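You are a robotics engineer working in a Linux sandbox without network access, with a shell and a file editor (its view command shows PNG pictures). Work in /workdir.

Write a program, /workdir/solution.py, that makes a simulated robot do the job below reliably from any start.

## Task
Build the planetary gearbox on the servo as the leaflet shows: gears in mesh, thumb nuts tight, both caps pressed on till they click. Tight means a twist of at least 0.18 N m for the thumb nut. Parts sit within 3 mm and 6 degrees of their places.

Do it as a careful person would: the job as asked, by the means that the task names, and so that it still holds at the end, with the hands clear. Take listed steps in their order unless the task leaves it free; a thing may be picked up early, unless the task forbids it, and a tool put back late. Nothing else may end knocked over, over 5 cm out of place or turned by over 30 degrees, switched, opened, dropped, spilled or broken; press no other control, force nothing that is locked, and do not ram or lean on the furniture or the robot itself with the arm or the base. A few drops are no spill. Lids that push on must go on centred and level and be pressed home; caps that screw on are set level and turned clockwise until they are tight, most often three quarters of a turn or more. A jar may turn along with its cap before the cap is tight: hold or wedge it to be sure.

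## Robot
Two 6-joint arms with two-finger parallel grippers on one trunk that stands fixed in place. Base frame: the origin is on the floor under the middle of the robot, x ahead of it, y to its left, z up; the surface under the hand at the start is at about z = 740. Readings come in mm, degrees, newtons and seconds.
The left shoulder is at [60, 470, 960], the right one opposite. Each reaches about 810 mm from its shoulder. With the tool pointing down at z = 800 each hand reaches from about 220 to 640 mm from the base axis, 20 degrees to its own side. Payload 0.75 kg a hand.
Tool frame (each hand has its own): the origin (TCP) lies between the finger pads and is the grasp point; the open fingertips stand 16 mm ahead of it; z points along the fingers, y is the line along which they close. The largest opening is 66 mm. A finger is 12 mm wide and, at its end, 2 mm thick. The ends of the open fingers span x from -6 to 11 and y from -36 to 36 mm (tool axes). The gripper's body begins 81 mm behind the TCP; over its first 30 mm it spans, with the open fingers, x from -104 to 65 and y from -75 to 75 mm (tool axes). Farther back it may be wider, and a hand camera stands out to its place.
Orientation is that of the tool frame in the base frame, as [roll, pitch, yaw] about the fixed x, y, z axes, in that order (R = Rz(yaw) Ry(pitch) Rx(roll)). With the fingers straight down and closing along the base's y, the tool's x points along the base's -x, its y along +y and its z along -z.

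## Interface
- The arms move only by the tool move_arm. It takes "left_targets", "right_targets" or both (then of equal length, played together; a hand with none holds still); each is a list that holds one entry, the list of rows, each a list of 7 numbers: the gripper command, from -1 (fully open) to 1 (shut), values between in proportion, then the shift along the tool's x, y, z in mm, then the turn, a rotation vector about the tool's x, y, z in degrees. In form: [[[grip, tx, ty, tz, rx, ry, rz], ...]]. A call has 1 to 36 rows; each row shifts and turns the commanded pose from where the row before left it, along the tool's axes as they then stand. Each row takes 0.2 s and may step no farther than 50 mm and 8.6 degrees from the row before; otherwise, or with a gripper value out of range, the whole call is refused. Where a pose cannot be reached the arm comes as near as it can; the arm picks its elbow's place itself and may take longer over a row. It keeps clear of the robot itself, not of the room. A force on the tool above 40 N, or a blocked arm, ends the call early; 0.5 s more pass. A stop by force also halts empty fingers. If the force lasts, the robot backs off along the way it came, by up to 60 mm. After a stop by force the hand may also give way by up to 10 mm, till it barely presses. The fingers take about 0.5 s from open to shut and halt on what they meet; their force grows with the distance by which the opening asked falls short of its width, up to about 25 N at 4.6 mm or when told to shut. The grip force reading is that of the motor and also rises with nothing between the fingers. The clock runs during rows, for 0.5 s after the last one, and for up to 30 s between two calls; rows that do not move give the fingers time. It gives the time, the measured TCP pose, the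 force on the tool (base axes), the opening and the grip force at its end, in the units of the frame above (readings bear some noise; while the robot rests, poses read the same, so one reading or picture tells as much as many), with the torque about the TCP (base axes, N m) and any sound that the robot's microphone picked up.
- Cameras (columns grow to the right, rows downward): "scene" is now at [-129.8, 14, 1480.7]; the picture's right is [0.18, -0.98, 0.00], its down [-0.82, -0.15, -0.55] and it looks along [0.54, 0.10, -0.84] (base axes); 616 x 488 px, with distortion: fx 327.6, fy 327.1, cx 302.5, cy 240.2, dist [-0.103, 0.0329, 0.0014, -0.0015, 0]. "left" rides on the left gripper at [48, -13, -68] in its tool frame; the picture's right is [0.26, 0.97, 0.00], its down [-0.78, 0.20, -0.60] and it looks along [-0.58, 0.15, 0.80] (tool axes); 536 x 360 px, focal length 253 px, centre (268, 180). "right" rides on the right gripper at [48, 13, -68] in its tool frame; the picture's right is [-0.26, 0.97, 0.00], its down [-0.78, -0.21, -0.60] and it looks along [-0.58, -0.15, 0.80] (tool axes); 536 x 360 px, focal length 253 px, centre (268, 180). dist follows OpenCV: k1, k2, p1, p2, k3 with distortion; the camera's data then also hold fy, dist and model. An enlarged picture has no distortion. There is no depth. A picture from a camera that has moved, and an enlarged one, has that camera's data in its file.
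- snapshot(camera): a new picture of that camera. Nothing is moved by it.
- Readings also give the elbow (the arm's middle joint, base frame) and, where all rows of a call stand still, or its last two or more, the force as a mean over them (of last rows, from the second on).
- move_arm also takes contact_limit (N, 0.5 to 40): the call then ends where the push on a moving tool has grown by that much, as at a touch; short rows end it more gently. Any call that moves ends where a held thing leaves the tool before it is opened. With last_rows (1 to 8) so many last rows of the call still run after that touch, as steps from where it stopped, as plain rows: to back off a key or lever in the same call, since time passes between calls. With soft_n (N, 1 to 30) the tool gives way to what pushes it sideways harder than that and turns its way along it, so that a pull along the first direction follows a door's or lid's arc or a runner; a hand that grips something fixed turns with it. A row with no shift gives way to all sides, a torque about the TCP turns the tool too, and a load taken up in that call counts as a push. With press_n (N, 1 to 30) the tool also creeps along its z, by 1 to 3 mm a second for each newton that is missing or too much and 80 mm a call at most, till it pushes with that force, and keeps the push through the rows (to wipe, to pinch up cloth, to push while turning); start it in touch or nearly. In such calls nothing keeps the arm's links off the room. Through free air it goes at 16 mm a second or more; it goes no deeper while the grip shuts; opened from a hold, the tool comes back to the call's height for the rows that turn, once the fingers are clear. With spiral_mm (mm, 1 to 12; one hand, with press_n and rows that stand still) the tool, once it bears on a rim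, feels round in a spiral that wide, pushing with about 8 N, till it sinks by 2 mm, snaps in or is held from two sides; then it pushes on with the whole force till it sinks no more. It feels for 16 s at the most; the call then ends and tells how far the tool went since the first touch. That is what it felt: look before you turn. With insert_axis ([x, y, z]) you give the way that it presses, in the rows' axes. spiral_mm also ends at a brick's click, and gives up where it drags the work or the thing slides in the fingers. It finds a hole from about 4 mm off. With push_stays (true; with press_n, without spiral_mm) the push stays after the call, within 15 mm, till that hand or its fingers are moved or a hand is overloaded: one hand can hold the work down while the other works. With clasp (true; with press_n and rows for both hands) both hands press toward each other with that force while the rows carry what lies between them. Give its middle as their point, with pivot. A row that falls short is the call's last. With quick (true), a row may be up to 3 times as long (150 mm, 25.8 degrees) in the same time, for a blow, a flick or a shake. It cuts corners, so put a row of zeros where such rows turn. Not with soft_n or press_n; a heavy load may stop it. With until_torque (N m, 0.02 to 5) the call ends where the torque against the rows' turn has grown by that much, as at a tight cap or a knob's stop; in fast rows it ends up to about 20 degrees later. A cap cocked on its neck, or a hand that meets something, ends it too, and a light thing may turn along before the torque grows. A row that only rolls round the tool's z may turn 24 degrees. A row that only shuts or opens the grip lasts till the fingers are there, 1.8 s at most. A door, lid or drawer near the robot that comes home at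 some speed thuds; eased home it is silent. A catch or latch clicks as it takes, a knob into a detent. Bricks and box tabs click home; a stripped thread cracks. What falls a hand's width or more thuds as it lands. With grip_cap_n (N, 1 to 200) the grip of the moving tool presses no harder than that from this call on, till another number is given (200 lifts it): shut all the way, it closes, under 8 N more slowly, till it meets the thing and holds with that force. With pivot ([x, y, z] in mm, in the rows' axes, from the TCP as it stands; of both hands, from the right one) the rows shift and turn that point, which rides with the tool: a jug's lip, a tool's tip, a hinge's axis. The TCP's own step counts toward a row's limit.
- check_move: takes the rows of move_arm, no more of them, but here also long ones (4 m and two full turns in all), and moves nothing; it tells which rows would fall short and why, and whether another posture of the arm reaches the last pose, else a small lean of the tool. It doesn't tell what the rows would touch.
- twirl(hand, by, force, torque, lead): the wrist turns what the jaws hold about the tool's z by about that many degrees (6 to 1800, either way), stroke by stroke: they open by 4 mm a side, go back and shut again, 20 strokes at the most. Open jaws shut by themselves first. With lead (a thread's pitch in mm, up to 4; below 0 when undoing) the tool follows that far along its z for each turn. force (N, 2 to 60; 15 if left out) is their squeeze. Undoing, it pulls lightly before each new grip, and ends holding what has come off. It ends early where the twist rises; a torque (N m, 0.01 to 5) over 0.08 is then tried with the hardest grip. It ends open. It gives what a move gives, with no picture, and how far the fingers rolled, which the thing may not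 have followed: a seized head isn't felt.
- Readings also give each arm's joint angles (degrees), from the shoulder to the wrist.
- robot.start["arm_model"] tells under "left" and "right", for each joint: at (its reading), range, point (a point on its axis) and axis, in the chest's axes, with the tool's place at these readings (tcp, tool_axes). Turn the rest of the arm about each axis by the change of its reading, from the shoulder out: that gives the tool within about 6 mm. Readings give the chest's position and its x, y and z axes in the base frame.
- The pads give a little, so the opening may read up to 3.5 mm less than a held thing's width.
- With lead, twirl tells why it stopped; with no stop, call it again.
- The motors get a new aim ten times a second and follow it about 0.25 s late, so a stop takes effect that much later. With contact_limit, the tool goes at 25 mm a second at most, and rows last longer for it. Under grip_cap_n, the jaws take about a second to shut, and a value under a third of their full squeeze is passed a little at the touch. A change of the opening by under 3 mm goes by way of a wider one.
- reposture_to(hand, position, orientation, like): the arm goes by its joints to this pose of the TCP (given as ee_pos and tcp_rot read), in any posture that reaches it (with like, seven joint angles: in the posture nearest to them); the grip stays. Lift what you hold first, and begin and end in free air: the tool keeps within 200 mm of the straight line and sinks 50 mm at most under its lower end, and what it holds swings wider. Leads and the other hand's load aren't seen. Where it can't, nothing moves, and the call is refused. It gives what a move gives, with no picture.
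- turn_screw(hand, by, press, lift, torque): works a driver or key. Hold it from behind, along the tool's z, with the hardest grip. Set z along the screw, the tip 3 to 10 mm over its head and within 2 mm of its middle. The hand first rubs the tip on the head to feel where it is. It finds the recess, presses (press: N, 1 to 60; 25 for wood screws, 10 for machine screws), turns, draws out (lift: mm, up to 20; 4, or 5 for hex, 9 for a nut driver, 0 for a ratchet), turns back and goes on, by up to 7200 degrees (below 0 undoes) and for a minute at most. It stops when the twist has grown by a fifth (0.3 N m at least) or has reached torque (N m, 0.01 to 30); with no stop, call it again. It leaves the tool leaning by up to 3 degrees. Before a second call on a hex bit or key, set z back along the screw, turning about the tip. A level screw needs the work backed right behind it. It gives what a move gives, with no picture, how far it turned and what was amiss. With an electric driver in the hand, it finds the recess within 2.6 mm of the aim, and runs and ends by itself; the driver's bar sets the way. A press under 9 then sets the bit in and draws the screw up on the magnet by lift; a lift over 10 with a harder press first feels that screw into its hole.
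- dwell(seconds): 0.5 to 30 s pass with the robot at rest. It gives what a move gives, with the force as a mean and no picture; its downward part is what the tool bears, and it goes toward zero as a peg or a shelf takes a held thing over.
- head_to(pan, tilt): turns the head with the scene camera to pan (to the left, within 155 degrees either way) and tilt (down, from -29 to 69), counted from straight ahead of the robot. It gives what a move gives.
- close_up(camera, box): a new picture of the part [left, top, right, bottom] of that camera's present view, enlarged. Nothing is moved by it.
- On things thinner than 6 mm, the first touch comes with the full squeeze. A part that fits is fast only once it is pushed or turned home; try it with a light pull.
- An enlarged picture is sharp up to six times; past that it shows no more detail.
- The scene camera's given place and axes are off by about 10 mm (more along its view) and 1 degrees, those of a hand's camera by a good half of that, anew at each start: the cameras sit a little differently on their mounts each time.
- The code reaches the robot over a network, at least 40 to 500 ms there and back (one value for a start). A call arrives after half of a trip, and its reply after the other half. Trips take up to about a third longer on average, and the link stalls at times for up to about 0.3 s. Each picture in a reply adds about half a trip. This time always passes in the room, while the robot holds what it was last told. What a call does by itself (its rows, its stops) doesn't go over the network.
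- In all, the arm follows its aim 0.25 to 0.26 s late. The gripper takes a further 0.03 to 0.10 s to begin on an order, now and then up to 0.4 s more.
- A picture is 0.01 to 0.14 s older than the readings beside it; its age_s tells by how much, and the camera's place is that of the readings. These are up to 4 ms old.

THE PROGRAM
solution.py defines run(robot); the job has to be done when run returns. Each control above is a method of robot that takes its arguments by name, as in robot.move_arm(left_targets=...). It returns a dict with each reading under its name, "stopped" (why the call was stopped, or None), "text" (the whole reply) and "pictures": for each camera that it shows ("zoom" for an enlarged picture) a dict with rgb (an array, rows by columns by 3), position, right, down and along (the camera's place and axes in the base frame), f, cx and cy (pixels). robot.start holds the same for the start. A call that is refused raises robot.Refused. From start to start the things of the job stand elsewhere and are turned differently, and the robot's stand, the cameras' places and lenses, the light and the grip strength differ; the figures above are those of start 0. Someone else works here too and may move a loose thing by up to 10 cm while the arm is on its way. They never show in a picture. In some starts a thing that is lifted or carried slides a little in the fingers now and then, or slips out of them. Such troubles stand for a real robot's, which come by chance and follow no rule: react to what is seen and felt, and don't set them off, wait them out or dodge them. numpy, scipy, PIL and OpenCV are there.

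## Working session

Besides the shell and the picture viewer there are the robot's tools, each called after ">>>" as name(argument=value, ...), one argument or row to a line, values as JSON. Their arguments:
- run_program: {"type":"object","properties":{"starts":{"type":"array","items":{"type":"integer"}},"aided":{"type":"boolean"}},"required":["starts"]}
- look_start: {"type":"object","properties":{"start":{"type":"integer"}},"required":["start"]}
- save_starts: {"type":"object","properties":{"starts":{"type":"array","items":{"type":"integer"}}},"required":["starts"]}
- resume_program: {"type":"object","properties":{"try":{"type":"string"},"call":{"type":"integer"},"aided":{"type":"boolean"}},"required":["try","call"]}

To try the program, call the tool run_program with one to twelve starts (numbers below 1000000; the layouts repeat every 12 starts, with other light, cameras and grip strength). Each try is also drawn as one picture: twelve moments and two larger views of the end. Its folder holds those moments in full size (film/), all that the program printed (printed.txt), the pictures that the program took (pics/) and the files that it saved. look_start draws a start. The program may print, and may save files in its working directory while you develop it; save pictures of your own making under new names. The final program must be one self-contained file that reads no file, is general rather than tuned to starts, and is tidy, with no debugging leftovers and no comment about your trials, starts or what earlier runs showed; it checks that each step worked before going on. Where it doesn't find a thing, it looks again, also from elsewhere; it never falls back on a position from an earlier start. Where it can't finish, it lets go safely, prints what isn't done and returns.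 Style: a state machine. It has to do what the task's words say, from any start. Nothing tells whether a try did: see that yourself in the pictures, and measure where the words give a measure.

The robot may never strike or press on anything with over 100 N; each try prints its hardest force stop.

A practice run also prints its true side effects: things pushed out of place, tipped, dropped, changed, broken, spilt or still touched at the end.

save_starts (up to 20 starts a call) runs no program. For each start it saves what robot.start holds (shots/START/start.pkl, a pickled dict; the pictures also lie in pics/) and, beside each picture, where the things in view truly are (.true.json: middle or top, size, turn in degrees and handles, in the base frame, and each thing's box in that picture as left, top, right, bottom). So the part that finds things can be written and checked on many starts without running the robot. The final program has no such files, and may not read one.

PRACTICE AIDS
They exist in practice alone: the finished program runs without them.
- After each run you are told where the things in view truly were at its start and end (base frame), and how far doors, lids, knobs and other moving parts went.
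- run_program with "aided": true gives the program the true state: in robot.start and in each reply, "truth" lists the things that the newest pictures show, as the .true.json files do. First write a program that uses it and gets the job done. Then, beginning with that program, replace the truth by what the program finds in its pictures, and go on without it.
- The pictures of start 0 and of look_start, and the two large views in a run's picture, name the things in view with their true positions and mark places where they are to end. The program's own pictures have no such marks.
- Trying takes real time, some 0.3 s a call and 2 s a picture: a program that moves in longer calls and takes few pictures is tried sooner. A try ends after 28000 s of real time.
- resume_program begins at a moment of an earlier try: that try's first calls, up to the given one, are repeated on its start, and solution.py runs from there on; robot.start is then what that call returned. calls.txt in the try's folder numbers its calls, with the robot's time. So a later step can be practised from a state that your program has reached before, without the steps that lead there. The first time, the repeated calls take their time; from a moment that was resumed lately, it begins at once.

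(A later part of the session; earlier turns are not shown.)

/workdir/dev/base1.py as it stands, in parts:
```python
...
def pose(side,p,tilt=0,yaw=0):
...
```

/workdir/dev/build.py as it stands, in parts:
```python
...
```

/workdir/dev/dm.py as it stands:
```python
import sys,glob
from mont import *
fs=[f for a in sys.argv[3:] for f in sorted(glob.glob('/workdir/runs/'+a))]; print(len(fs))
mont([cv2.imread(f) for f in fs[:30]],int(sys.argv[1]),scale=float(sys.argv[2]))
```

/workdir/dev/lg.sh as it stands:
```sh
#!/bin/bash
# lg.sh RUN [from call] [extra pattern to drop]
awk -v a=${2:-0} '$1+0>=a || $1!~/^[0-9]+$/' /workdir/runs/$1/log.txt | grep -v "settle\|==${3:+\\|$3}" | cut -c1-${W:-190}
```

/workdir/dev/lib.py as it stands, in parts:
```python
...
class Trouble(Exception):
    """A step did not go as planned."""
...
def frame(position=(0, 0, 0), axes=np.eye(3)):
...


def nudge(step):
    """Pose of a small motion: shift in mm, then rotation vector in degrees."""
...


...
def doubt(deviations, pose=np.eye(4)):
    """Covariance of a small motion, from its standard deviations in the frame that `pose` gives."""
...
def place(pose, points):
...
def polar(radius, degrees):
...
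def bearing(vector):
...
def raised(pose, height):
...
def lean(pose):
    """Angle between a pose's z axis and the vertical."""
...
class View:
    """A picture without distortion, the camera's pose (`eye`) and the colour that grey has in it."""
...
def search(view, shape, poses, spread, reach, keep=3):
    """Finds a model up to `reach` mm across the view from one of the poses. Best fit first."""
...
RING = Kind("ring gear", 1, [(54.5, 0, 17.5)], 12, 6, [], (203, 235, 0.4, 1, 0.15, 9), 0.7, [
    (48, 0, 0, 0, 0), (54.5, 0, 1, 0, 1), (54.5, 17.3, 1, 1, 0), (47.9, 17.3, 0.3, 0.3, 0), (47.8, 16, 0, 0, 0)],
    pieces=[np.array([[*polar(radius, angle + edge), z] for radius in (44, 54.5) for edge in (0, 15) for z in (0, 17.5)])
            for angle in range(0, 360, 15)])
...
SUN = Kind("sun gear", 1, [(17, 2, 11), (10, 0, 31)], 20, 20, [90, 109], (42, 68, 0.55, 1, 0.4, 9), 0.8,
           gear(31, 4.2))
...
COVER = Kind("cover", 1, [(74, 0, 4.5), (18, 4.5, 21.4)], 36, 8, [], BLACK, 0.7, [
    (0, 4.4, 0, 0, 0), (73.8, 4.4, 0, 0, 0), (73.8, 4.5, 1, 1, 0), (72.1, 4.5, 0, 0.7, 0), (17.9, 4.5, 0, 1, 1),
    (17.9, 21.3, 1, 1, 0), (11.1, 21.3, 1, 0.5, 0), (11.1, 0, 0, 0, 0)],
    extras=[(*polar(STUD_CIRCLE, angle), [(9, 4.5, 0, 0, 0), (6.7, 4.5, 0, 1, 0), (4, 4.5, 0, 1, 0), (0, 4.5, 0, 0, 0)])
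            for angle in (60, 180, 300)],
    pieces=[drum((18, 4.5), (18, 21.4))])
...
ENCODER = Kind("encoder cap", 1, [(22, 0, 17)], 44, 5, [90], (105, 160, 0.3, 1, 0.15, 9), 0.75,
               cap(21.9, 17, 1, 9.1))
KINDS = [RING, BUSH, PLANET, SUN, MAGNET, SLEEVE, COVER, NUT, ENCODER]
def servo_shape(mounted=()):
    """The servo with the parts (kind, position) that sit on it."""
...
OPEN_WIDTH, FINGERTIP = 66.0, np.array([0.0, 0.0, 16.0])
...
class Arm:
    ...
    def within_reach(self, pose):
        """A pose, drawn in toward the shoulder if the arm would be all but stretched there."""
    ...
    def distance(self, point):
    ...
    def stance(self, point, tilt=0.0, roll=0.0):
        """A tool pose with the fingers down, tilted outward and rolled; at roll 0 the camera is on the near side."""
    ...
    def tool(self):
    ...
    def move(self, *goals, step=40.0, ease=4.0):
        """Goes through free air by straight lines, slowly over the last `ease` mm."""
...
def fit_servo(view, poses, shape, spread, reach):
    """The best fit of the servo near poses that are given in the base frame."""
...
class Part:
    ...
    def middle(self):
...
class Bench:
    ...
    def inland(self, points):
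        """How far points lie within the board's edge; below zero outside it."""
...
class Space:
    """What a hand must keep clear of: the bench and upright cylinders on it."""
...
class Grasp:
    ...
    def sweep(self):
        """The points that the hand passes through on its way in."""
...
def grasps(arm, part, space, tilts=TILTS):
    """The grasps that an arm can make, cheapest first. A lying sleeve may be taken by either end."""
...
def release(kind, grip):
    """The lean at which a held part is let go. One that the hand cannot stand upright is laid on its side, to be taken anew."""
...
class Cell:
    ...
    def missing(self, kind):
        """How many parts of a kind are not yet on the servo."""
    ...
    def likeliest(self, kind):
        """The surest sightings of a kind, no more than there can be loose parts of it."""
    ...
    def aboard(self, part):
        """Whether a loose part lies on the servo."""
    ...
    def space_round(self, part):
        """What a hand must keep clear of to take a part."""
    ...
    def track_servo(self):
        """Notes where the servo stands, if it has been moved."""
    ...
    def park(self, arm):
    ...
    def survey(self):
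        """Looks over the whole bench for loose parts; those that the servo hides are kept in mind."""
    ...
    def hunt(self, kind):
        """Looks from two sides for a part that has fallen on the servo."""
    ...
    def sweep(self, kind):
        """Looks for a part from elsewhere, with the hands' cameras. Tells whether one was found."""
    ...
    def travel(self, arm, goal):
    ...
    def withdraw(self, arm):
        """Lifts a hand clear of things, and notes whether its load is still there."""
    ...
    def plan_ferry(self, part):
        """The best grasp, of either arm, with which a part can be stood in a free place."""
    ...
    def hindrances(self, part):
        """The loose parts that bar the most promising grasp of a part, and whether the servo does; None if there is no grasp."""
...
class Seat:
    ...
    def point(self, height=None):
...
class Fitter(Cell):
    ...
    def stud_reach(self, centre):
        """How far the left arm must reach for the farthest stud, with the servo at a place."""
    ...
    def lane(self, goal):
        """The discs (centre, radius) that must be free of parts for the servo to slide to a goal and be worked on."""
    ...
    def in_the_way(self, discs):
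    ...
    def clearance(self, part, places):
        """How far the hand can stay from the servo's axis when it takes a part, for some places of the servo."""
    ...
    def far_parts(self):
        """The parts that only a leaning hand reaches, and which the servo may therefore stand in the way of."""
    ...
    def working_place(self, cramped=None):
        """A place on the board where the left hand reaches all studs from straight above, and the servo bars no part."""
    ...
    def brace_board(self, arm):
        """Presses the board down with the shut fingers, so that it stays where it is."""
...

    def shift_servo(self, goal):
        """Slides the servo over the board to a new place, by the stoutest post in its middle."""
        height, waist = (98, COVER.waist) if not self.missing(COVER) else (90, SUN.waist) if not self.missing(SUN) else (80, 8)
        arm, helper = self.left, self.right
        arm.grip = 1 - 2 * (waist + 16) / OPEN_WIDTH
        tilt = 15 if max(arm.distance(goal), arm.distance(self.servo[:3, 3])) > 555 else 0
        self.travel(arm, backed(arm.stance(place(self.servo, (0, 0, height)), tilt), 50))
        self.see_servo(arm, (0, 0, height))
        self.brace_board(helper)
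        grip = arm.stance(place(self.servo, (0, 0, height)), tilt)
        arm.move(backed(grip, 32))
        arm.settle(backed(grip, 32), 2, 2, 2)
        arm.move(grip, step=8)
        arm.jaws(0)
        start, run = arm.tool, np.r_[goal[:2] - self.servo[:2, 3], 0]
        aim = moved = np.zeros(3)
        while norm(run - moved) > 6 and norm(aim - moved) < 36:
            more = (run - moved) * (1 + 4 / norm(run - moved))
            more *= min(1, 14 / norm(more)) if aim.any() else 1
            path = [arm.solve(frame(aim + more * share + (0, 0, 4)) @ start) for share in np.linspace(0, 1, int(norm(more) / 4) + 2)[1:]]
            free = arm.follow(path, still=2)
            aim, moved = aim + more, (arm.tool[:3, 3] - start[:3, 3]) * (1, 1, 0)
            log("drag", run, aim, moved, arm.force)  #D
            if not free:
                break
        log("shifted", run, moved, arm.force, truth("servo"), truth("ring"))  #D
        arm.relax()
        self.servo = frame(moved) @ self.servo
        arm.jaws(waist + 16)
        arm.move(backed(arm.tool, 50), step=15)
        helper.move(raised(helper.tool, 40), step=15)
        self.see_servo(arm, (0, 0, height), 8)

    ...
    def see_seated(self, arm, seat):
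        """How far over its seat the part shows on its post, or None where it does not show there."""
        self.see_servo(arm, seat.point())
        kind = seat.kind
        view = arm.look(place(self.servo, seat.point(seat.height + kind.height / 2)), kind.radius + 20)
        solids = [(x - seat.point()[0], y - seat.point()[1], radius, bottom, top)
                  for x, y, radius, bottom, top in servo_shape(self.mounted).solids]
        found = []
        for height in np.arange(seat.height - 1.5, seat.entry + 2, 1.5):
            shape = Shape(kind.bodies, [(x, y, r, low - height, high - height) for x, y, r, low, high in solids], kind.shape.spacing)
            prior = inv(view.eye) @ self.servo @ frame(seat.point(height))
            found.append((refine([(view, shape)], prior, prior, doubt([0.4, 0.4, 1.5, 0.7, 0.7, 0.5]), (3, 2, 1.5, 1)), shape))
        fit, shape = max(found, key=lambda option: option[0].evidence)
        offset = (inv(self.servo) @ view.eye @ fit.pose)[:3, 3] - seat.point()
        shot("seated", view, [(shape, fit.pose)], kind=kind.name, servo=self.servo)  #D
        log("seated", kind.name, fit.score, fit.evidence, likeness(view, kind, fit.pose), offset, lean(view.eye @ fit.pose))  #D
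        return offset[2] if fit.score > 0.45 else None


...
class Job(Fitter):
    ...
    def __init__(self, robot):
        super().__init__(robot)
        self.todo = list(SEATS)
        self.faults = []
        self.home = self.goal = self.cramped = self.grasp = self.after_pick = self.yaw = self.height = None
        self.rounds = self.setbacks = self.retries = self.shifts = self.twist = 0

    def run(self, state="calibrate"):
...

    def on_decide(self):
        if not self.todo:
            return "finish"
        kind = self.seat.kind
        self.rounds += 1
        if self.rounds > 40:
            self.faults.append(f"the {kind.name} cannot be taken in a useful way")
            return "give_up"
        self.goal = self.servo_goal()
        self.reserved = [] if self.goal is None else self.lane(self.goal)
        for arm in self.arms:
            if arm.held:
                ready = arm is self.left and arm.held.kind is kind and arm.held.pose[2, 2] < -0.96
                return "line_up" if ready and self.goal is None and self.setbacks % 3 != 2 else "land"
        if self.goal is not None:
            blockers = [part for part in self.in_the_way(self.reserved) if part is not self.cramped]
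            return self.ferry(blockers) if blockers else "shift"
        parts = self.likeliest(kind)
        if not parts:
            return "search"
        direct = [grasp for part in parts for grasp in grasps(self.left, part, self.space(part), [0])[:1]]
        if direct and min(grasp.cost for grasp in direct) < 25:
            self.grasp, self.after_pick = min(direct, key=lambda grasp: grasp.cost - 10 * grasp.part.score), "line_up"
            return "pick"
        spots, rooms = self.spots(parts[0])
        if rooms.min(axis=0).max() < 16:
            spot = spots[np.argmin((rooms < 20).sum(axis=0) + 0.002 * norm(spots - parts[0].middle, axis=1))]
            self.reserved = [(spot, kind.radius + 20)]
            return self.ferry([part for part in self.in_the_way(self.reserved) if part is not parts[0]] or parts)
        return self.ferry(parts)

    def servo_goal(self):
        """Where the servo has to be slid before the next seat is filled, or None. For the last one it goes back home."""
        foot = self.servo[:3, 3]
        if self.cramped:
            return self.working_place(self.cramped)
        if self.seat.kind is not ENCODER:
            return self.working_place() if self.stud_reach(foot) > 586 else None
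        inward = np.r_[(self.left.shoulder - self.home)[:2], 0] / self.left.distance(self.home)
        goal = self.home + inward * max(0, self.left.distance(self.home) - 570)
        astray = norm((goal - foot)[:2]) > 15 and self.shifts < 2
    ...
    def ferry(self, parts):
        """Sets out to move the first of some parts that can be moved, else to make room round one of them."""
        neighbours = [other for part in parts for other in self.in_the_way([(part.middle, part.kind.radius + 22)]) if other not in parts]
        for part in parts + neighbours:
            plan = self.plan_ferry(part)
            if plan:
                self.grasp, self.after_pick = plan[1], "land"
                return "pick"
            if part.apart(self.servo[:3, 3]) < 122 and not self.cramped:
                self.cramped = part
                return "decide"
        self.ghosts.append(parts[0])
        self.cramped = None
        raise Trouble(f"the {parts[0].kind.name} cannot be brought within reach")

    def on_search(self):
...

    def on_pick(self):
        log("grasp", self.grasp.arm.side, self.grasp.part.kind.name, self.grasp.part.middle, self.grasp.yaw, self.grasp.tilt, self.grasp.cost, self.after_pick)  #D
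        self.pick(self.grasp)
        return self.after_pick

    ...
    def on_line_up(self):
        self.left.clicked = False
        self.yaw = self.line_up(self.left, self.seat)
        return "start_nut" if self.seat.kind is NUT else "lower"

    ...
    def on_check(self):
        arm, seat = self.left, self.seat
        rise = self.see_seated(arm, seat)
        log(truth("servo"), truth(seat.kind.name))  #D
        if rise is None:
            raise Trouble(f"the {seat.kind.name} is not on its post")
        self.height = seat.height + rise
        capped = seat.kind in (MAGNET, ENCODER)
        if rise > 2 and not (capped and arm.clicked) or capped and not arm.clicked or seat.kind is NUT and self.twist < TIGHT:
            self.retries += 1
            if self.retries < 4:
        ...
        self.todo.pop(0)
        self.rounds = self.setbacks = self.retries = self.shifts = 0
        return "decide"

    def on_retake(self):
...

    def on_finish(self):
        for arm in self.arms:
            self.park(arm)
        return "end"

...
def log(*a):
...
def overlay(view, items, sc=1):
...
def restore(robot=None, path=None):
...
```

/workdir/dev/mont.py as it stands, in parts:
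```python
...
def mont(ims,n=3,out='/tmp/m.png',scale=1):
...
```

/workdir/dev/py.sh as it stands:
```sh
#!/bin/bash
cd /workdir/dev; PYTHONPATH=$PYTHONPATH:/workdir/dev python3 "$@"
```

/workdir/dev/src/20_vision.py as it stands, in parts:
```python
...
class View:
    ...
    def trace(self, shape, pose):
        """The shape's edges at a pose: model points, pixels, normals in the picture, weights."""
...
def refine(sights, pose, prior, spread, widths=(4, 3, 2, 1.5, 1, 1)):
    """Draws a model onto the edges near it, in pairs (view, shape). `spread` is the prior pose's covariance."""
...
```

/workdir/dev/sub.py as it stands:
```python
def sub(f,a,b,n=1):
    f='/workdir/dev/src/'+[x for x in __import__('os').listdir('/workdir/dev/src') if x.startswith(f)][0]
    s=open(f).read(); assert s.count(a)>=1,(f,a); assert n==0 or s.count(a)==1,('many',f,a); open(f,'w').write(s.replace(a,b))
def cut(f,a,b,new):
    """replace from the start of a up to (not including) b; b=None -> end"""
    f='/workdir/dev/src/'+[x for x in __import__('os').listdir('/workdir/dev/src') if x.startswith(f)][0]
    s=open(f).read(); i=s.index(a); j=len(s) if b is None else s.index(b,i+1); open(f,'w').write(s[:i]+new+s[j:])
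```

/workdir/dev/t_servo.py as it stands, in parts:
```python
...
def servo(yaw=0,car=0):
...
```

```bash
cd /workdir/dev; cat > /tmp/e.py <<'EOF'
from sub import *
sub('85','''        fit, shape = max(found, key=lambda option: option[0].evidence)
''','''        fit, shape = max(found, key=lambda option: option[0].evidence)
        if kind is RING:
            fit = max(fit, search(view, shape, [fit.pose for _ in [0]], doubt([6, 6, 2, 3, 3, 1]), 10)[0], key=lambda fit: fit.evidence)
'''.replace('[fit.pose for _ in [0]]','[fit.pose]'))
sub('85','''        return offset[2] if fit.score > 0.45 else None''','''        return offset[2] if fit.score > 0.45 and norm(offset[:2]) < 2.6 else None''')
sub('85','''    def shift_servo(self, goal):
        """Slides the servo over the board to a new place, by the stoutest post in its middle."""
        height, waist = (98, COVER.waist) if not self.missing(COVER) else (90, SUN.waist) if not self.missing(SUN) else (80, 8)
''','''    def shift_servo(self, goal, with_board=False):
        """Slides the servo to a new place by the stoutest post in its middle: over the board, or with it."""
        height, waist = (98, COVER.waist) if not self.missing(COVER) else (87, SUN.waist) if not self.missing(SUN) else (82, 8)
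        lift = 0 if with_board or waist == SUN.waist else 4
''')
sub('85','''        self.brace_board(helper)
''','''        if not with_board:
            self.brace_board(helper)
''')
sub('85','(0, 0, 4)) @ start','(0, 0, lift)) @ start')
sub('85','''        helper.move(raised(helper.tool, 40), step=15)
''','''        if not with_board:
            helper.move(raised(helper.tool, 40), step=15)
''')
cut('90','    def on_decide(self):','    def on_pick','''    def on_decide(self):
        if not self.todo:
            return "finish"
        kind = self.seat.kind
        self.rounds += 1
        if self.rounds > 40:
            self.faults.append(f"the {kind.name} cannot be taken in a useful way")
            return "give_up"
        self.goal = self.servo_goal()
        self.reserved = [] if self.goal is None else self.lane(self.goal)
        for arm in self.arms:
            if arm.held:
                ready = arm is self.left and arm.held.kind is kind and arm.held.pose[2, 2] < -0.96
                return "line_up" if ready and self.goal is None and self.setbacks % 3 != 2 else "land"
        parts = [part for part in self.parts if self.aboard(part)] or self.likeliest(kind)
        direct = [grasp for part in parts if part.kind is kind
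                  for grasp in grasps(self.left, part, self.space_round(part), [0])[:1] if grasp.cost < 25]
        if self.goal is not None and (direct or self.cramped or kind is not ENCODER):
            blockers = [part for part in self.in_the_way(self.reserved) if part is not self.cramped]
            return self.ferry(blockers) if blockers else "shift"
        if direct:
            self.grasp, self.after_pick = min(direct, key=lambda grasp: grasp.cost - 10 * grasp.part.score), "line_up"
            return "pick"
        if not parts:
            return "search"
        spots, rooms = self.spots(parts[0])
        if rooms.min(axis=0).max() < 16:
            spot = spots[np.argmin((rooms < 20).sum(axis=0) + 0.002 * norm(spots - parts[0].middle, axis=1))]
            self.reserved.append((spot, kind.radius + 20))
            return self.ferry([part for part in self.in_the_way(self.reserved[-1:]) if part is not parts[0]] or parts)
        return self.ferry(parts)

    def servo_goal(self):
        """Where the servo has to be slid before the next seat is filled, or None. For the last one it goes back home."""
        foot = self.servo[:3, 3]
        if self.cramped:
            return self.working_place(self.cramped)
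        if self.seat.kind is ENCODER:
            inward = np.r_[(self.left.shoulder - self.home)[:2], 0] / self.left.distance(self.home)
            goal = self.home + inward * max(0, self.left.distance(self.home) - 570)
            astray = norm((goal - foot)[:2]) > 15 and self.shifts < 3
            return goal if astray or self.left.distance(foot) > 586 else None
        early = not self.mounted and self.shifts < 2
        if self.stud_reach(foot) > 586 or early and any(self.clearance(part, foot[None])[0] < 82 for part in self.far_parts()):
            return self.working_place() if self.goal is None else self.goal
        return None

    def ferry(self, parts, depth=0):
        """Sets out to move the first of some parts that can be moved, else to clear the way to one of them."""
        for part in parts:
            plan = self.plan_ferry(part)
            if plan:
                self.grasp, self.after_pick = plan[1], "land"
                return "pick"
        for part in parts:
            others, barred = self.hindrances(part) or ([], False)
            log("hindrances", part.kind.name, part.middle, [other.kind.name for other in others], barred)  #D
            if barred and not self.cramped:
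                self.cramped = part
                return "decide"
            if others and depth < 2:
                return self.ferry(others, depth + 1)
            if self.left.distance(part.middle) > 715 and self.bench.inland(part.middle) > 0 and self.tows < 2 and part.score > 0.45:
                self.goal = self.servo[:3, 3] + np.r_[polar(16, bearing(self.left.shoulder - part.middle)), 0]
                return "tow"
        self.ghosts.append(parts[0])
        raise Trouble(f"the {parts[0].kind.name} cannot be brought within reach")

    def on_search(self):
        """Looks for a part that has been lost or is not yet found: over the bench, on the servo, then from close by."""
        kind, self.lost = self.lost or self.seat.kind, None
        self.survey()
        if sum(part.score > 0.45 for part in self.likeliest(kind)) < self.missing(kind):
            self.hunt(kind)
        if not self.likeliest(self.seat.kind) and not self.sweep(self.seat.kind):
            raise Trouble(f"no {self.seat.kind.name} is to be seen")
        return "decide"

    def on_shift(self):
        goal, self.goal, self.cramped = self.goal, None, None
        self.shifts += 1
        self.shift_servo(goal)
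        return "survey"

    def on_tow(self):
        """Draws the board a little nearer, with all that is on it, for a part that is beyond both hands."""
        goal, self.goal = self.goal, None
        self.tows += 1
        self.shift_servo(goal, with_board=True)
        self.parts = [part for part in self.parts if self.aboard(part)]
        return "survey"

''')
sub('90','self.retries = self.shifts = self.twist = 0\n','self.retries = self.shifts = self.tows = self.twist = 0\n        self.brought = False\n')
sub('90','''        self.left.clicked = False
''','''        self.left.clicked, self.brought, self.twist = False, True, 0
''')
sub('90','''        if rise is None:
            raise Trouble(f"the {seat.kind.name} is not on its post")
''','''        if rise is None:
            self.brought, self.lost = False, seat.kind
            raise Trouble(f"the {seat.kind.name} is not on its post")
''')
sub('90','''        self.rounds = self.setbacks = self.retries = self.shifts = 0
''','''        self.rounds = self.setbacks = self.retries = self.shifts = 0
        self.brought, self.lost = False, None
''')
cut('90','''        self.cramped = None
        for arm in self.arms:
            self.withdraw(arm)''','    def on_finish','''        self.cramped = self.goal = None
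        for arm in self.arms:
            self.withdraw(arm)
        self.brought &= not self.left.held and norm(self.left.tool[:2, 3] - self.servo[:2, 3]) < 130
        return "revisit" if self.brought else "search" if self.lost else "survey"

    def on_revisit(self):
        """Goes back over the seat to see whether the part that has left the hand is on it."""
        arm, seat = self.left, self.seat
        self.park(arm)
        self.track_servo()
        arm.grip = 1 - 2 * min(seat.kind.waist + 14, OPEN_WIDTH) / OPEN_WIDTH
        self.travel(arm, arm.within_reach(arm.stance(place(self.servo, seat.point(max(seat.entry, 80) + 48)))))
        return "check"

''')
EOF
./py.sh /tmp/e.py; python3 build.py lib; cat > t_far.py <<'EOF'
import sys,time
from lib import *
def load(run,s,n):
    c,tag=restore(None,f'/workdir/runs/{run}_start{s}/ck/{n}.pkl')
    for k,v in dict(lost=None,tows=0,brought=False).items():
        if not hasattr(c,k): setattr(c,k,v)
    for a in c.arms: a.out_of_step=False
    return c
def show(c,p):
    t=time.time(); plan=c.plan_ferry(p); t=time.time()-t
    print(' ',p.kind.name,p.middle.round(),'lean',round(lean(p.pose)),'dist',[round(a.distance(p.middle)) for a in c.arms],'plan',plan and (round(plan[0]),plan[1].arm.side,plan[1].tilt,round(plan[1].cost),round(release(p.kind,plan[1].grip))),'%.1fs'%t)
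    if not plan:
        t=time.time(); h=c.hindrances(p); free=[g for a in c.arms for g in grasps(a,p,Space(c.bench,[]))]
        print('     hindr',h and ([o.kind.name for o in h[0]],h[1]),'free',[(g.tilt,round(g.cost)) for g in free[:6]],'%.1fs'%(time.time()-t))
if __name__=='__main__':
  for a in sys.argv[1:]:
    r,s,n,name=a.split(':'); c=load(r,s,n); print(a,'servo',c.servo[:3,3].round())
    for p in c.parts:
        if name in p.kind.name: show(c,p)
EOF
for s in 115 117 128 113 122 119; do ls ../runs/025_start$s/ck | sed 's/.pkl//' | sort -n | tr '\n' ' '; echo; done | cut -c1-400
```

```text
lib 2239 lines
0 42 49 70 81 89 96 99 101 110 117 126 134 140 142 149 156 175 186 196 203 210 216 221 223 228 238 242 249 253 260 316 320 329 385 389 398 454 457 466 522 525 534 590 592 601 657 
0 42 49 56 63 70 77 94 105 112 119 122 124 131 137 143 145 152 157 162 164 172 179 186 191 196 198 205 212 217 219 222 229 235 240 242 252 259 267 273 279 281 288 293 302 304 311 317 321 323 333 338 346 348 357 364 373 378 385 387 392 401 405 412 416 423 436 439 444 453 472 477 482 491 510 515 520 529 539 543 552 568 573 576 585 595 
0 42 49 57 64 72 79 96 107 115 124 128 130 137 142 147 149 156 166 172 174 183 190 200 205 210 212 220 229 234 236 245 250 255 257 265 272 279 285 291 293 300 305 314 316 323 328 332 334 341 347 355 357 364 366 370 379 382 387 396 403 410 415 422 424 429 438 457 462 467 476 479 483 492 511 515 524 543 547 556 575 580 584 593 628 633 637 646 665 670 674 683 699 704 
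0 42 49 67 78 89 95 98 100 107 112 118 120 127 135 140 142 147 156 160 167 171 178 202 206 215 239 243 252 308 311 320 376 379 388 401 414 421 424 429 438 494 
0 42 49 66 77 88 97 100 102 109 119 124 126 133 139 145 147 159 166 171 173 183 188 193 195 202 207 212 214 217 228 236 246 248 251 260 266 275 277 285 293 303 314 318 320 328 337 345 347 356 363 377 384 392 394 397 401 410 414 421 425 432 448 452 461 464 467 476 495 500 505 514 533 537 546 565 569 578 594 599 
0 42 49 56 63 82 93 101 107 110 112 121 128 133 135 142 147 152 154 166 174 183 189 195 197 205 211 217 219 222 225 229 238 241 244 248 257 267 274 284 289 299 301 359 363 372 428 432 441 476 480 489 545 548 557 613 615 624 680 682 691 747 749 758 814 816 825 881 
```

```bash
cd /workdir/dev; python3 t_far.py 025:115:223:bush 025:117:387:sleeve 025:128:382:sleeve 025:128:424:sleeve 025:113:142:bush 025:122:397:sleeve 025:119:222:planet 025:119:241:planet 025:112:225:planet 2>&1 | cut -c1-220
```

```text
025:115:223:bush servo [484. 227. 748.]
  flanged bush [683.  65. 758.] lean 0 dist [743, 821] plan (23, 'left', 52, 13, 0) 0.2s
025:117:387:sleeve servo [486. 182. 747.]
  spacer sleeve [691.  97. 752.] lean 1 dist [733, 848] plan (24, 'left', 49, 14, 0) 0.3s
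  spacer sleeve [395. 428. 753.] lean 0 dist [338, 959] plan (2, 'left', 0, 0, 0) 0.3s
025:128:382:sleeve servo [473. 167. 745.]
  spacer sleeve [648. 127. 760.] lean 1 dist [681, 838] plan (19, 'left', -42, 12, 0) 0.5s
  spacer sleeve [373.  11. 743.] lean 90 dist [555, 574] plan (19, 'right', -66, 13, 18) 0.5s
025:128:424:sleeve servo [474. 168. 747.]
  spacer sleeve [372.  14. 742.] lean 89 dist [553, 576] plan (17, 'left', -66, 13, 18) 0.4s
025:113:142:bush servo [479. 174. 749.]
  flanged bush [640.  57. 758.] lean 0 dist [713, 784] plan (50, 'left', 42, 40, 0) 0.3s
025:122:397:sleeve servo [469. 163. 748.]
  spacer sleeve [636.  81. 762.] lean 0 dist [695, 798] plan (21, 'left', 42, 13, 0) 0.2s
025:119:222:planet servo [491. 185. 748.]
  planet gear [767. 366. 749.] lean 0 dist [714, 1095] plan (19, 'left', 42, 10, 0) 0.3s
  planet gear [500. 450. 758.] lean 22 dist [440, 1020] plan (10, 'left', -24, 7, 0) 0.3s
025:119:241:planet servo [491. 185. 747.]
  planet gear [767. 366. 749.] lean 0 dist [714, 1095] plan (19, 'left', 42, 10, 0) 0.3s
  planet gear [500. 450. 759.] lean 22 dist [441, 1020] plan (11, 'left', -24, 7, 0) 0.3s
025:112:225:planet servo [491. 189. 749.]
  planet gear [664. 114. 760.] lean 0 dist [701, 840] plan (61, 'left', 42, 52, 0) 0.2s
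```

```bash
cd /workdir/dev; cat > t_clip.py <<'EOF'
import glob,pickle,sys
from lib import *
from mont import mont
KN={k.name:k for k in KINDS}
def getview(f):
    d=pickle.load(open(f,'rb')); rgb=cv2.imdecode(d['png'],1); v=View(dict(rgb=rgb,f=d['f'],cx=d['centre'][0],cy=d['centre'][1]),d['eye'],np.full(3,180.))
    v.free&=np.unpackbits(d['free'])[:rgb.shape[0]*rgb.shape[1]].reshape(rgb.shape[:2]); return v,d
if __name__=='__main__':
  ims=[]
  for f in sorted(glob.glob('/workdir/runs/025_start130/dbg/*servo.pkl'))[:8]:
    v,d=getview(f); sh=servo_shape([(KN[k],p) for k,p in d['mounted']]); sp=doubt([3,3,1,.4,.4,1.5])
    a=fit_servo(v,[d['prior']],sh,sp,6)
    clip=(v.rgb.min(axis=2)>=250); print(f[-14:],'clip %.2f'%clip.mean(),np.percentile(v.rgb.reshape(-1,3),[50,75,90,99],axis=0).T.ravel(),'score %.2f share %.2f'%(a.score,a.share))
    ims.append(overlay(v,[(sh,a.pose)]))
  mont(ims,3,scale=.9)
EOF
python3 t_clip.py
```

```text
0068_servo.pkl clip 0.39 [253. 255. 255. 255. 252. 255. 255. 255. 223. 254. 255. 255.] score 0.45 share 0.62
0084_servo.pkl clip 0.31 [253. 255. 255. 255. 251. 255. 255. 255. 210. 254. 255. 255.] score 0.52 share 0.63
0108_servo.pkl clip 0.26 [232. 255. 255. 255. 204. 255. 255. 255. 177. 253. 255. 255.] score 0.35 share 0.57
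0125_servo.pkl clip 0.26 [225. 255. 255. 255. 202. 255. 255. 255. 176. 253. 255. 255.] score 0.39 share 0.57
0163_servo.pkl clip 0.24 [225. 255. 255. 255. 197. 254. 255. 255. 170. 252. 255. 255.] score 0.37 share 0.59
0169_servo.pkl clip 0.13 [175. 255. 255. 255. 171. 254. 255. 255. 152. 209. 254. 255.] score 0.63 share 0.48
0181_servo.pkl clip 0.11 [147. 253. 255. 255. 200. 253. 255. 255. 180. 241. 255. 255.] score 0.54 share 0.56
0191_servo.pkl clip 0.10 [145. 233. 255. 255. 189. 253. 255. 255. 181. 241. 255. 255.] score 0.51 share 0.60
```

View /tmp/m.png

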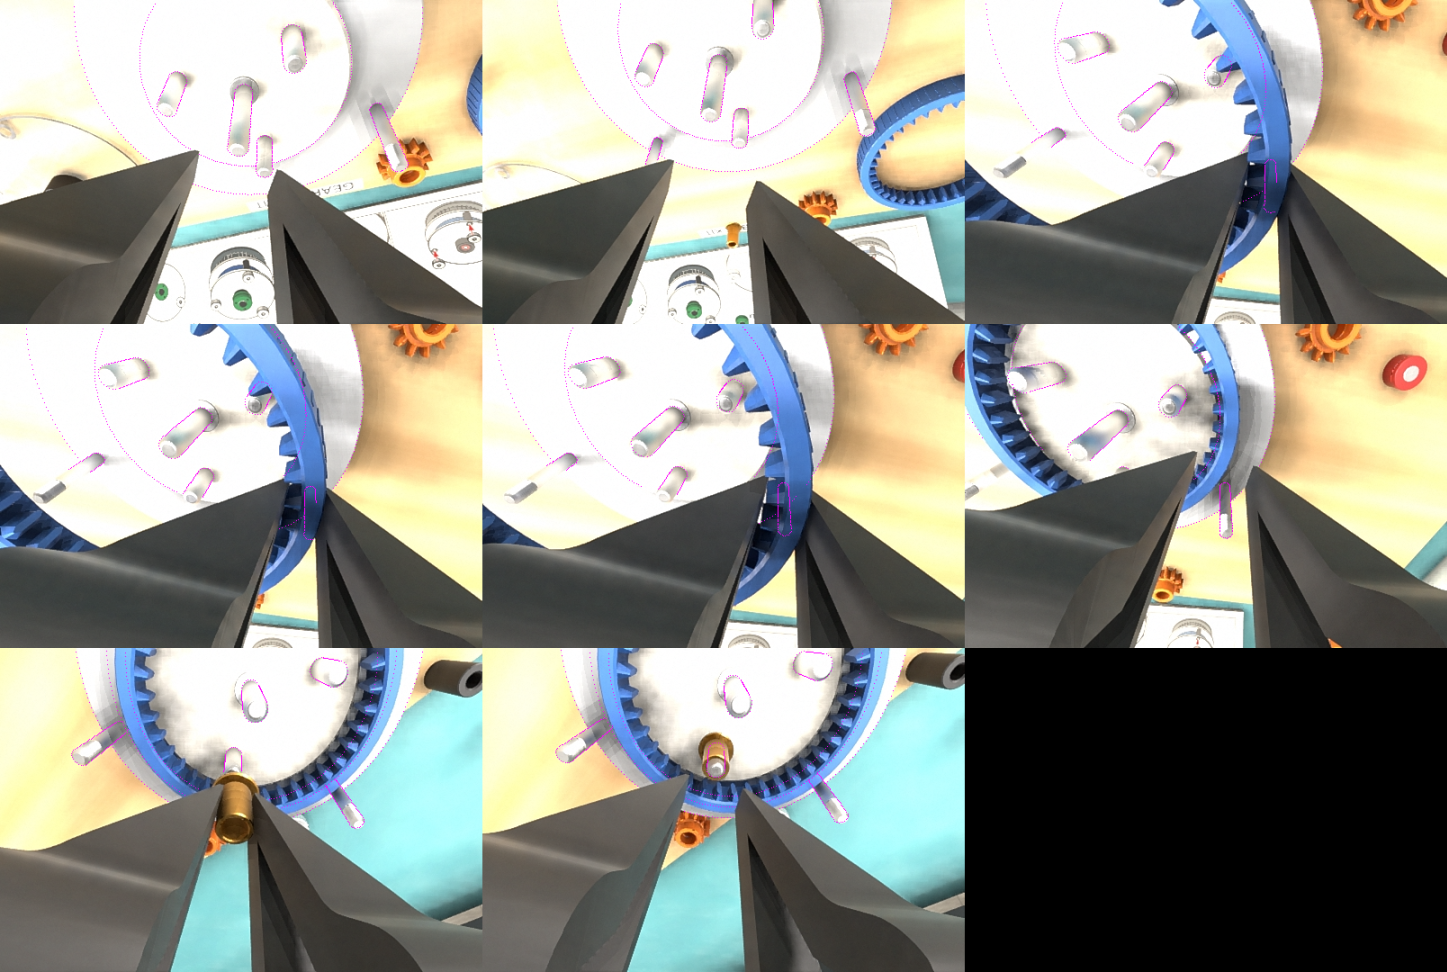

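```bash
cd /workdir/dev; W=200 ./lg.sh 025_start130 0 | awk '$1+0<175' | grep -v "survey\|drag" | cut -c1-200 | sed -n '3,18p;36,75p'
```

```text
  16   13.7 find servo 0.83 1.00 [536.25 113.29 730.22] 119.72
  18   22.1 view 0.46 0.83
  20   24.4 view 0.44 1.00
  22   27.8 view 0.59 1.00
  24   31.2 view 0.48 0.82
  26   33.7 view 0.60 1.00
  28   36.6 view 0.53 0.90
  30   40.2 view 0.38 0.93
  33   50.9 view 0.78 0.98
  35   53.5 view 0.78 0.99
  37   56.0 view 0.77 0.80
  39   59.4 view 0.81 0.78
  41   61.5 view 0.79 0.79
  42   64.8 calibration [0.4 0.7 0.4 0.9 0.6 0.7 0.8 1.2 1.1 0.9 0.9] [-1.13  0.26  0.22  2.18  0.24  2.73  3.05 -2.59  5.6   0.22  0.42  0.39 -0.59  0.23  0.16  2.61 -0.93  0.46  1.93 -0.89 -3.22  0.
  42   64.8 board 0.93 1.00 [540.42 122.56 743.84] 0.21
  43   64.8 track servo 0.83 1.00 [ 0.01  0.19  0.15  0.07  0.03 -0.01]
 115  172.4 track servo 0.83 1.00 [-0.42 -0.46 -0.09 -0.04  0.08  0.03]
 124  182.3 load 0.67 0.27 shift [-0.39 -0.9   0.74 -0.01  1.28 -0.85] pose [ -0.02  -0.    -1.     0.12 -49.36  23.03]
 125  182.3 servo 0.39 0.57 shift [ 0.18  0.05  1.36  0.16 -0.03  0.15]
 129  190.8 lower ring gear 42.79 0.00 foot [-0.56  0.33 46.47] lean 0.26 [0.  0.9 9.5] 9.90
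 130  197.2 lower ring gear 40.50 1.20 foot [-0.82  0.56 46.58] lean 0.70 [ 1.1 -1.6  3.4] 9.90
 131  203.7 lower ring gear 40.58 2.40 foot [-1.42  0.68 46.69] lean 0.51 [-0.1 -1.1  3.6] 9.90
 132  210.3 lower ring gear 40.69 3.60 foot [-1.29  0.21 46.67] lean 0.62 [ 1.6 -2.   3.1] 9.90
 132  210.3 TROUBLE the ring gear does not go on
 139  220.3 track servo 0.83 1.00 [-0.83 -0.5  -0.03 -0.02  0.07 -0.17]
 145  220.3 landing 6.44 [326.   336.   734.56] [ 18.3   18.73 133.7   -1.97  25.56  -4.73]
 148  228.9 load 0.66 0.27 shift [-0.02 -0.01  0.06  0.07  0.21 -0.06] pose [ -0.03   0.    -1.     0.08 -49.38  23.04]
 150  232.3 put down [-3.85  0.76 -4.    0.12 -0.85 -0.02] [-6.   3.2 25.8]
 152  235.3 grasp left ring gear [330.1  335.33 743.31] -11.53 0 0.18 line_up
 155  237.6 inspect ring gear 0.72 moved [ 2.27  0.48 -2.46] lean 0.94 z -11.46
 158  242.5 gripped 10.40 32.80 [ 0.96 -2.32  0.01 -0.13 -0.02 -0.12]
 162  248.9 load 0.80 0.26 shift [ 0.04  0.72 -0.65  0.31 -3.15  0.11] pose [  0.05   0.01  -1.     0.24 -47.83  21.01]
 163  248.9 servo 0.37 0.59 shift [-0.05  0.05  0.97  0.33  0.51  0.22]
 166  256.2 lower ring gear 41.84 0.00 foot [ 0.63 -0.02 43.36] lean 0.12 [-1.2  1.5  5.4] 10.40
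 169  259.5 servo 0.63 0.48 shift [-0.48 -0.49  0.92  0.22 -0.42 -0.28]
 170  259.5 seated ring gear 0.55 37.27 0.89 [ 0.66  0.29 -3.32] 0.39
 170  259.5 [('gearbox s', [481.0, 170.0, 794.0], 0, -87.0)] [('ring gear', [476.0, 170.0, 804.0], 2, -95.0)]
 170  259.5 grasp left flanged bush [425.84 420.7  754.29] -7.70 0 0.17 line_up
 173  263.5 inspect flanged bush 0.63 moved [-1.51 -1.02  1.25] lean 0.53 z 0.98
```

```bash
cd /workdir/dev; python3 dm.py 3 1 '025_start130/dbg/01[0-6]*load.jpg' '025_start130/dbg/0170_seated.jpg' '025_start130/dbg/0163_servo.jpg'; grep -h "calibration" ../runs/025_start*/log.txt | sed 's/.*\] \[\(.*\)\] \[.*/\1/' | cut -c1-90; grep -h "fingers " ../runs/025_start130/log.txt | head -2; grep -h -A1 "seated ring" ../runs/025_start*/log.txt | cut -c1-150
```

```text
6
 0.43  0.07 -0.34 -0.13 -2.32 -0.04 -4.34 -1.1  -3.68  0.11 -0.04 -0.73 -0.59  0.14 -0.39 
 0.5   0.36 -0.42 -2.02  0.79  0.35 -2.86  1.93  4.74 -0.36 -0.   -0.4   2.07  0.9  -1.4  
 -0.39   0.14  -0.17   0.59  -1.02   3.21  -3.17   4.05   6.76   0.05  -0.14  -0.51   1.  
 0.13  0.14  0.05 -0.52 -0.61 -1.03 -8.26  3.07 -6.82  0.19 -0.37  0.01 -0.58  0.08 -0.1  
 0.65  0.23 -0.07 -1.3   0.21  2.89 -1.3   0.2   3.92 -0.36  0.21 -0.57  0.27  0.33 -0.35 
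 1.18  0.58 -0.3  -4.84  1.16  0.98 -3.41  0.54  3.   -0.16  0.58  0.11  1.18  0.55 -0.59 
-0.37 -0.    0.29  2.48 -2.42 -0.23  2.19 -1.25  7.29 -0.56  0.19  0.11 -1.69 -0.41  0.72 
-0.03  0.13 -0.34  2.25  0.01  1.23 -0.29  4.3   4.36 -0.19  0.34  0.3  -0.34  0.02 -0.05 
 -1.38   0.22   0.16   3.83  -0.89  -1.22   1.84  -1.55 -10.09   0.37   0.45   0.19   1.25
  0.49   0.46   0.08  -1.92   1.81   1.38  -5.54  -4.94   6.91  -0.07   0.31   0.2   -0.21
 1.72  0.5  -0.12 -4.47 -0.75  1.07 -4.85 -0.27 -6.02 -0.43  0.08  0.27 -0.19  0.61 -0.47 
-1.13  0.26  0.22  2.18  0.24  2.73  3.05 -2.59  5.6   0.22  0.42  0.39 -0.59  0.23  0.16 
   5    3.2 fingers 0.72
  11    9.4 fingers 0.92
 111  207.1 seated ring gear 0.83 81.78 1.00 [-0.42 -0.14 -0.17] 0.10
 111  207.1 [('gearbox s', [483.0, 191.0, 794.0], 0, -59.0)] [('ring gear', [483.0, 191.0, 802.0], 0, 148.0)]
--
 100  157.8 seated ring gear 0.90 59.75 1.00 [-0.09  0.56 -0.5 ] 0.16
 100  157.8 [('gearbox s', [479.0, 170.0, 794.0], 0, -94.0)] [('ring gear', [479.0, 171.0, 802.0], 0, -164.0)]
--
 101  170.1 seated ring gear 0.93 59.69 1.00 [-0.03  0.11 -0.98] 0.03
 101  170.1 [('gearbox s', [480.0, 166.0, 794.0], 0, 83.0)] [('ring gear', [479.0, 166.0, 802.0], 0, 178.0)]
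--
 124  206.7 seated ring gear 0.89 70.73 1.00 [ 0.05 -0.01 -0.4 ] 0.05
 124  206.7 [('gearbox s', [485.0, 181.0, 794.0], 0, -92.0)] [('ring gear', [485.0, 181.0, 802.0], 0, -169.0)]
--
 112  173.2 seated ring gear 0.89 82.33 1.00 [-0.01  0.43 -0.42] 0.10
 112  173.2 [('gearbox s', [492.0, 186.0, 794.0], 0, -93.0)] [('ring gear', [492.0, 186.0, 802.0], 0, -96.0)]
--
 111  191.1 seated ring gear 0.86 79.23 1.00 [ 0.01  0.12 -0.4 ] 0.14
 111  191.1 [('gearbox s', [482.0, 169.0, 794.0], 0, -90.0)] [('ring gear', [482.0, 169.0, 802.0], 0, -60.0)]
--
 112  205.3 seated ring gear 0.82 67.77 1.00 [ 0.23 -0.46 -0.52] 0.42
 112  205.3 [('gearbox s', [475.0, 181.0, 794.0], 0, -90.0)] [('ring gear', [475.0, 180.0, 802.0], 0, -89.0)]
--
 102  169.2 seated ring gear 0.90 57.02 1.00 [-0.02  0.46 -0.85] 0.11
 102  169.2 [('gearbox s', [471.0, 169.0, 794.0], 0, -92.0)] [('ring gear', [470.0, 170.0, 802.0], 0, 93.0)]
--
  98  164.8 seated ring gear 0.87 107.08 1.00 [-0.01  0.4  -0.44] 0.33
  98  164.8 [('gearbox s', [467.0, 151.0, 794.0], 0, 11.0)] [('ring gear', [466.0, 151.0, 802.0], 0, -136.0)]
--
 114  197.2 seated ring gear 0.86 77.40 1.00 [-0.59  0.16 -0.06] 0.16
 114  197.2 [('gearbox s', [485.0, 171.0, 794.0], 0, -93.0)] [('ring gear', [485.0, 171.0, 802.0], 0, -125.0)]
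--
 130  227.1 seated ring gear 0.88 87.17 1.00 [ 0.22  0.25 -0.14] 0.26
 130  227.1 [('gearbox s', [473.0, 166.0, 794.0], 0, -94.0)] [('ring gear', [473.0, 167.0, 802.0], 0, -81.0)]
--
 170  259.5 seated ring gear 0.55 37.27 0.89 [ 0.66  0.29 -3.32] 0.39
 170  259.5 [('gearbox s', [481.0, 170.0, 794.0], 0, -87.0)] [('ring gear', [476.0, 170.0, 804.0], 2, -95.0)]
```

View /tmp/m.png

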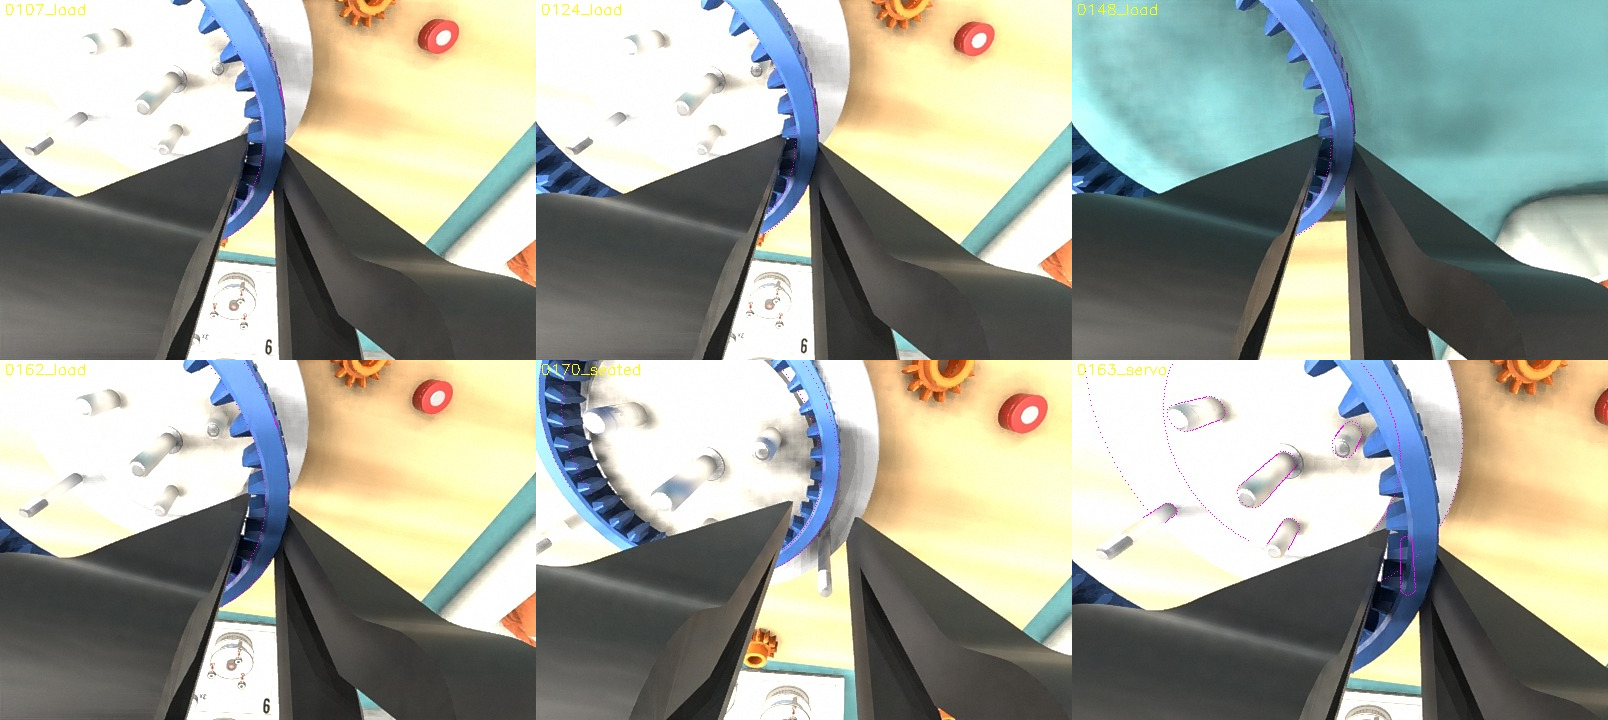

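```bash
cd /workdir/dev; cat > t_ring.py <<'EOF'
import glob,pickle,sys
from t_clip import *
ims=[]
for f in sorted(glob.glob('/workdir/runs/025_start*/dbg/*load.pkl')):
    v,d=getview(f)
    if d['kind']!='ring gear': continue
    mount=d['mount']; prior=d['prior']; lp=mount@prior
    grip=frame(place(inv(lp),(0,0,12)),lp[:3,:3].T)
    sp=doubt([1.5,.5,.7,.7,2,4],grip)
    fits=[refine([(v,RING.shape)],prior@grip@nudge([0,0,0,0,0,a])@inv(grip),prior,sp) for a in range(-8,9,2)]
    b=max(fits,key=lambda f:f.evidence)
    print(f[22:35],f[-13:-9],'old',(mount@d['poses'][0])[:3,3].round(1),'new',(mount@b.pose)[:3,3].round(1),'%.2f'%b.score,' '.join('%.1f:%.0f'%((mount@x.pose)[0,3],x.evidence) for x in fits[::2]),'sd',np.sqrt(np.diag(inv(b.info+inv(sp))))[:3].round(2))
    if '130' in f and ('0124' in f or '0162' in f):
        im=cv2.resize(v.rgb[:,:,::-1]*(0.6+0.4*v.free[:,:,None]),None,fx=2.4,fy=2.4,interpolation=cv2.INTER_CUBIC).clip(0,255).astype('u1')
        for p,c in ((d['poses'][0],(255,0,255)),(b.pose,(0,255,0))):
            for u in (v.trace(RING.shape,p)[1]+.5)*2.4-.5: cv2.circle(im,tuple(u.round().astype(int)),1,c,-1)
        ims.append(im[:640,:800])
mont(ims,2)
EOF
python3 t_ring.py
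```

```text
t112/dbg/0103 0103 old [  1.3 -48.7  21. ] new [  1.3 -48.7  21. ] 0.84 -7.9:-11 1.3:46 1.3:46 1.3:47 4.0:3 sd [0.43 0.23 0.83]
t113/dbg/0092 0092 old [  1.7 -48.5  21.5] new [  1.8 -48.5  21.4] 0.90 -9.9:-5 1.8:33 1.8:33 1.8:33 1.8:33 sd [0.51 0.28 0.83]
t115/dbg/0092 0092 old [  3.9 -48.6  21.8] new [  3.9 -48.6  21.8] 0.89 -8.0:-11 3.9:32 3.9:32 3.9:32 3.9:32 sd [0.48 0.29 0.84]
t117/dbg/0115 0115 old [  0.1 -48.7  19.6] new [  0.1 -48.7  19.6] 0.79 -9.6:-6 0.1:28 0.1:28 0.1:28 5.7:-3 sd [0.62 0.19 0.45]
t119/dbg/0104 0104 old [  1.9 -48.9  22.5] new [  1.9 -48.9  22.5] 0.89 -8.8:-18 1.9:48 1.9:48 1.9:48 1.9:48 sd [0.41 0.28 0.84]
t120/dbg/0103 0103 old [  1.1 -48.7  21.9] new [  1.1 -48.7  21.9] 0.79 -9.5:-15 1.0:37 1.1:40 1.0:38 2.6:8 sd [0.45 0.22 0.83]
t121/dbg/0104 0104 old [  0.4 -49.1  22.3] new [  0.9 -49.3  22. ] 0.74 0.2:36 0.2:36 0.2:36 0.9:40 5.7:2 sd [0.46 0.25 0.84]
t122/dbg/0091 0091 old [  2.2 -48.7  21.6] new [  2.  -48.8  21.7] 0.78 -10.5:-14 2.1:35 2.1:35 2.0:36 2.1:35 sd [0.43 0.24 0.84]
t123/dbg/0090 0090 old [  1.9 -48.4  22.1] new [  1.9 -48.4  22.1] 0.73 -0.5:13 1.9:50 1.9:50 1.9:50 4.6:-0 sd [0.47 0.19 0.83]
t126/dbg/0103 0103 old [  1.7 -48.3  24. ] new [  1.7 -48.3  24. ] 0.82 1.7:27 1.7:27 1.7:27 1.7:27 8.6:-5 sd [0.58 0.28 0.85]
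t128/dbg/0118 0118 old [  1.7 -48.8  21.8] new [  1.7 -48.8  21.8] 0.83 -9.1:-9 1.7:43 1.7:43 1.7:43 7.4:-2 sd [0.44 0.22 0.74]
t130/dbg/0107 0107 old [  1.  -48.4  22.3] new [  1.  -48.4  22.3] 0.79 1.0:48 1.0:48 1.0:48 1.0:48 4.4:3 sd [0.44 0.24 0.83]
t130/dbg/0124 0124 old [  0.1 -49.4  23. ] new [  0.2 -49.3  23. ] 0.67 0.2:37 0.2:38 0.2:38 0.2:37 4.3:4 sd [0.48 0.23 0.83]
t130/dbg/0148 0148 old [  0.1 -49.4  23. ] new [ -0.  -49.3  23. ] 0.74 -0.0:45 0.1:36 0.1:36 0.1:37 0.1:37 sd [0.49 0.23 0.83]
t130/dbg/0162 0162 old [  0.2 -47.8  21. ] new [  0.2 -47.8  21. ] 0.80 -5.3:-1 0.2:47 0.3:47 0.3:47 2.6:25 sd [0.4  0.23 0.83]
```

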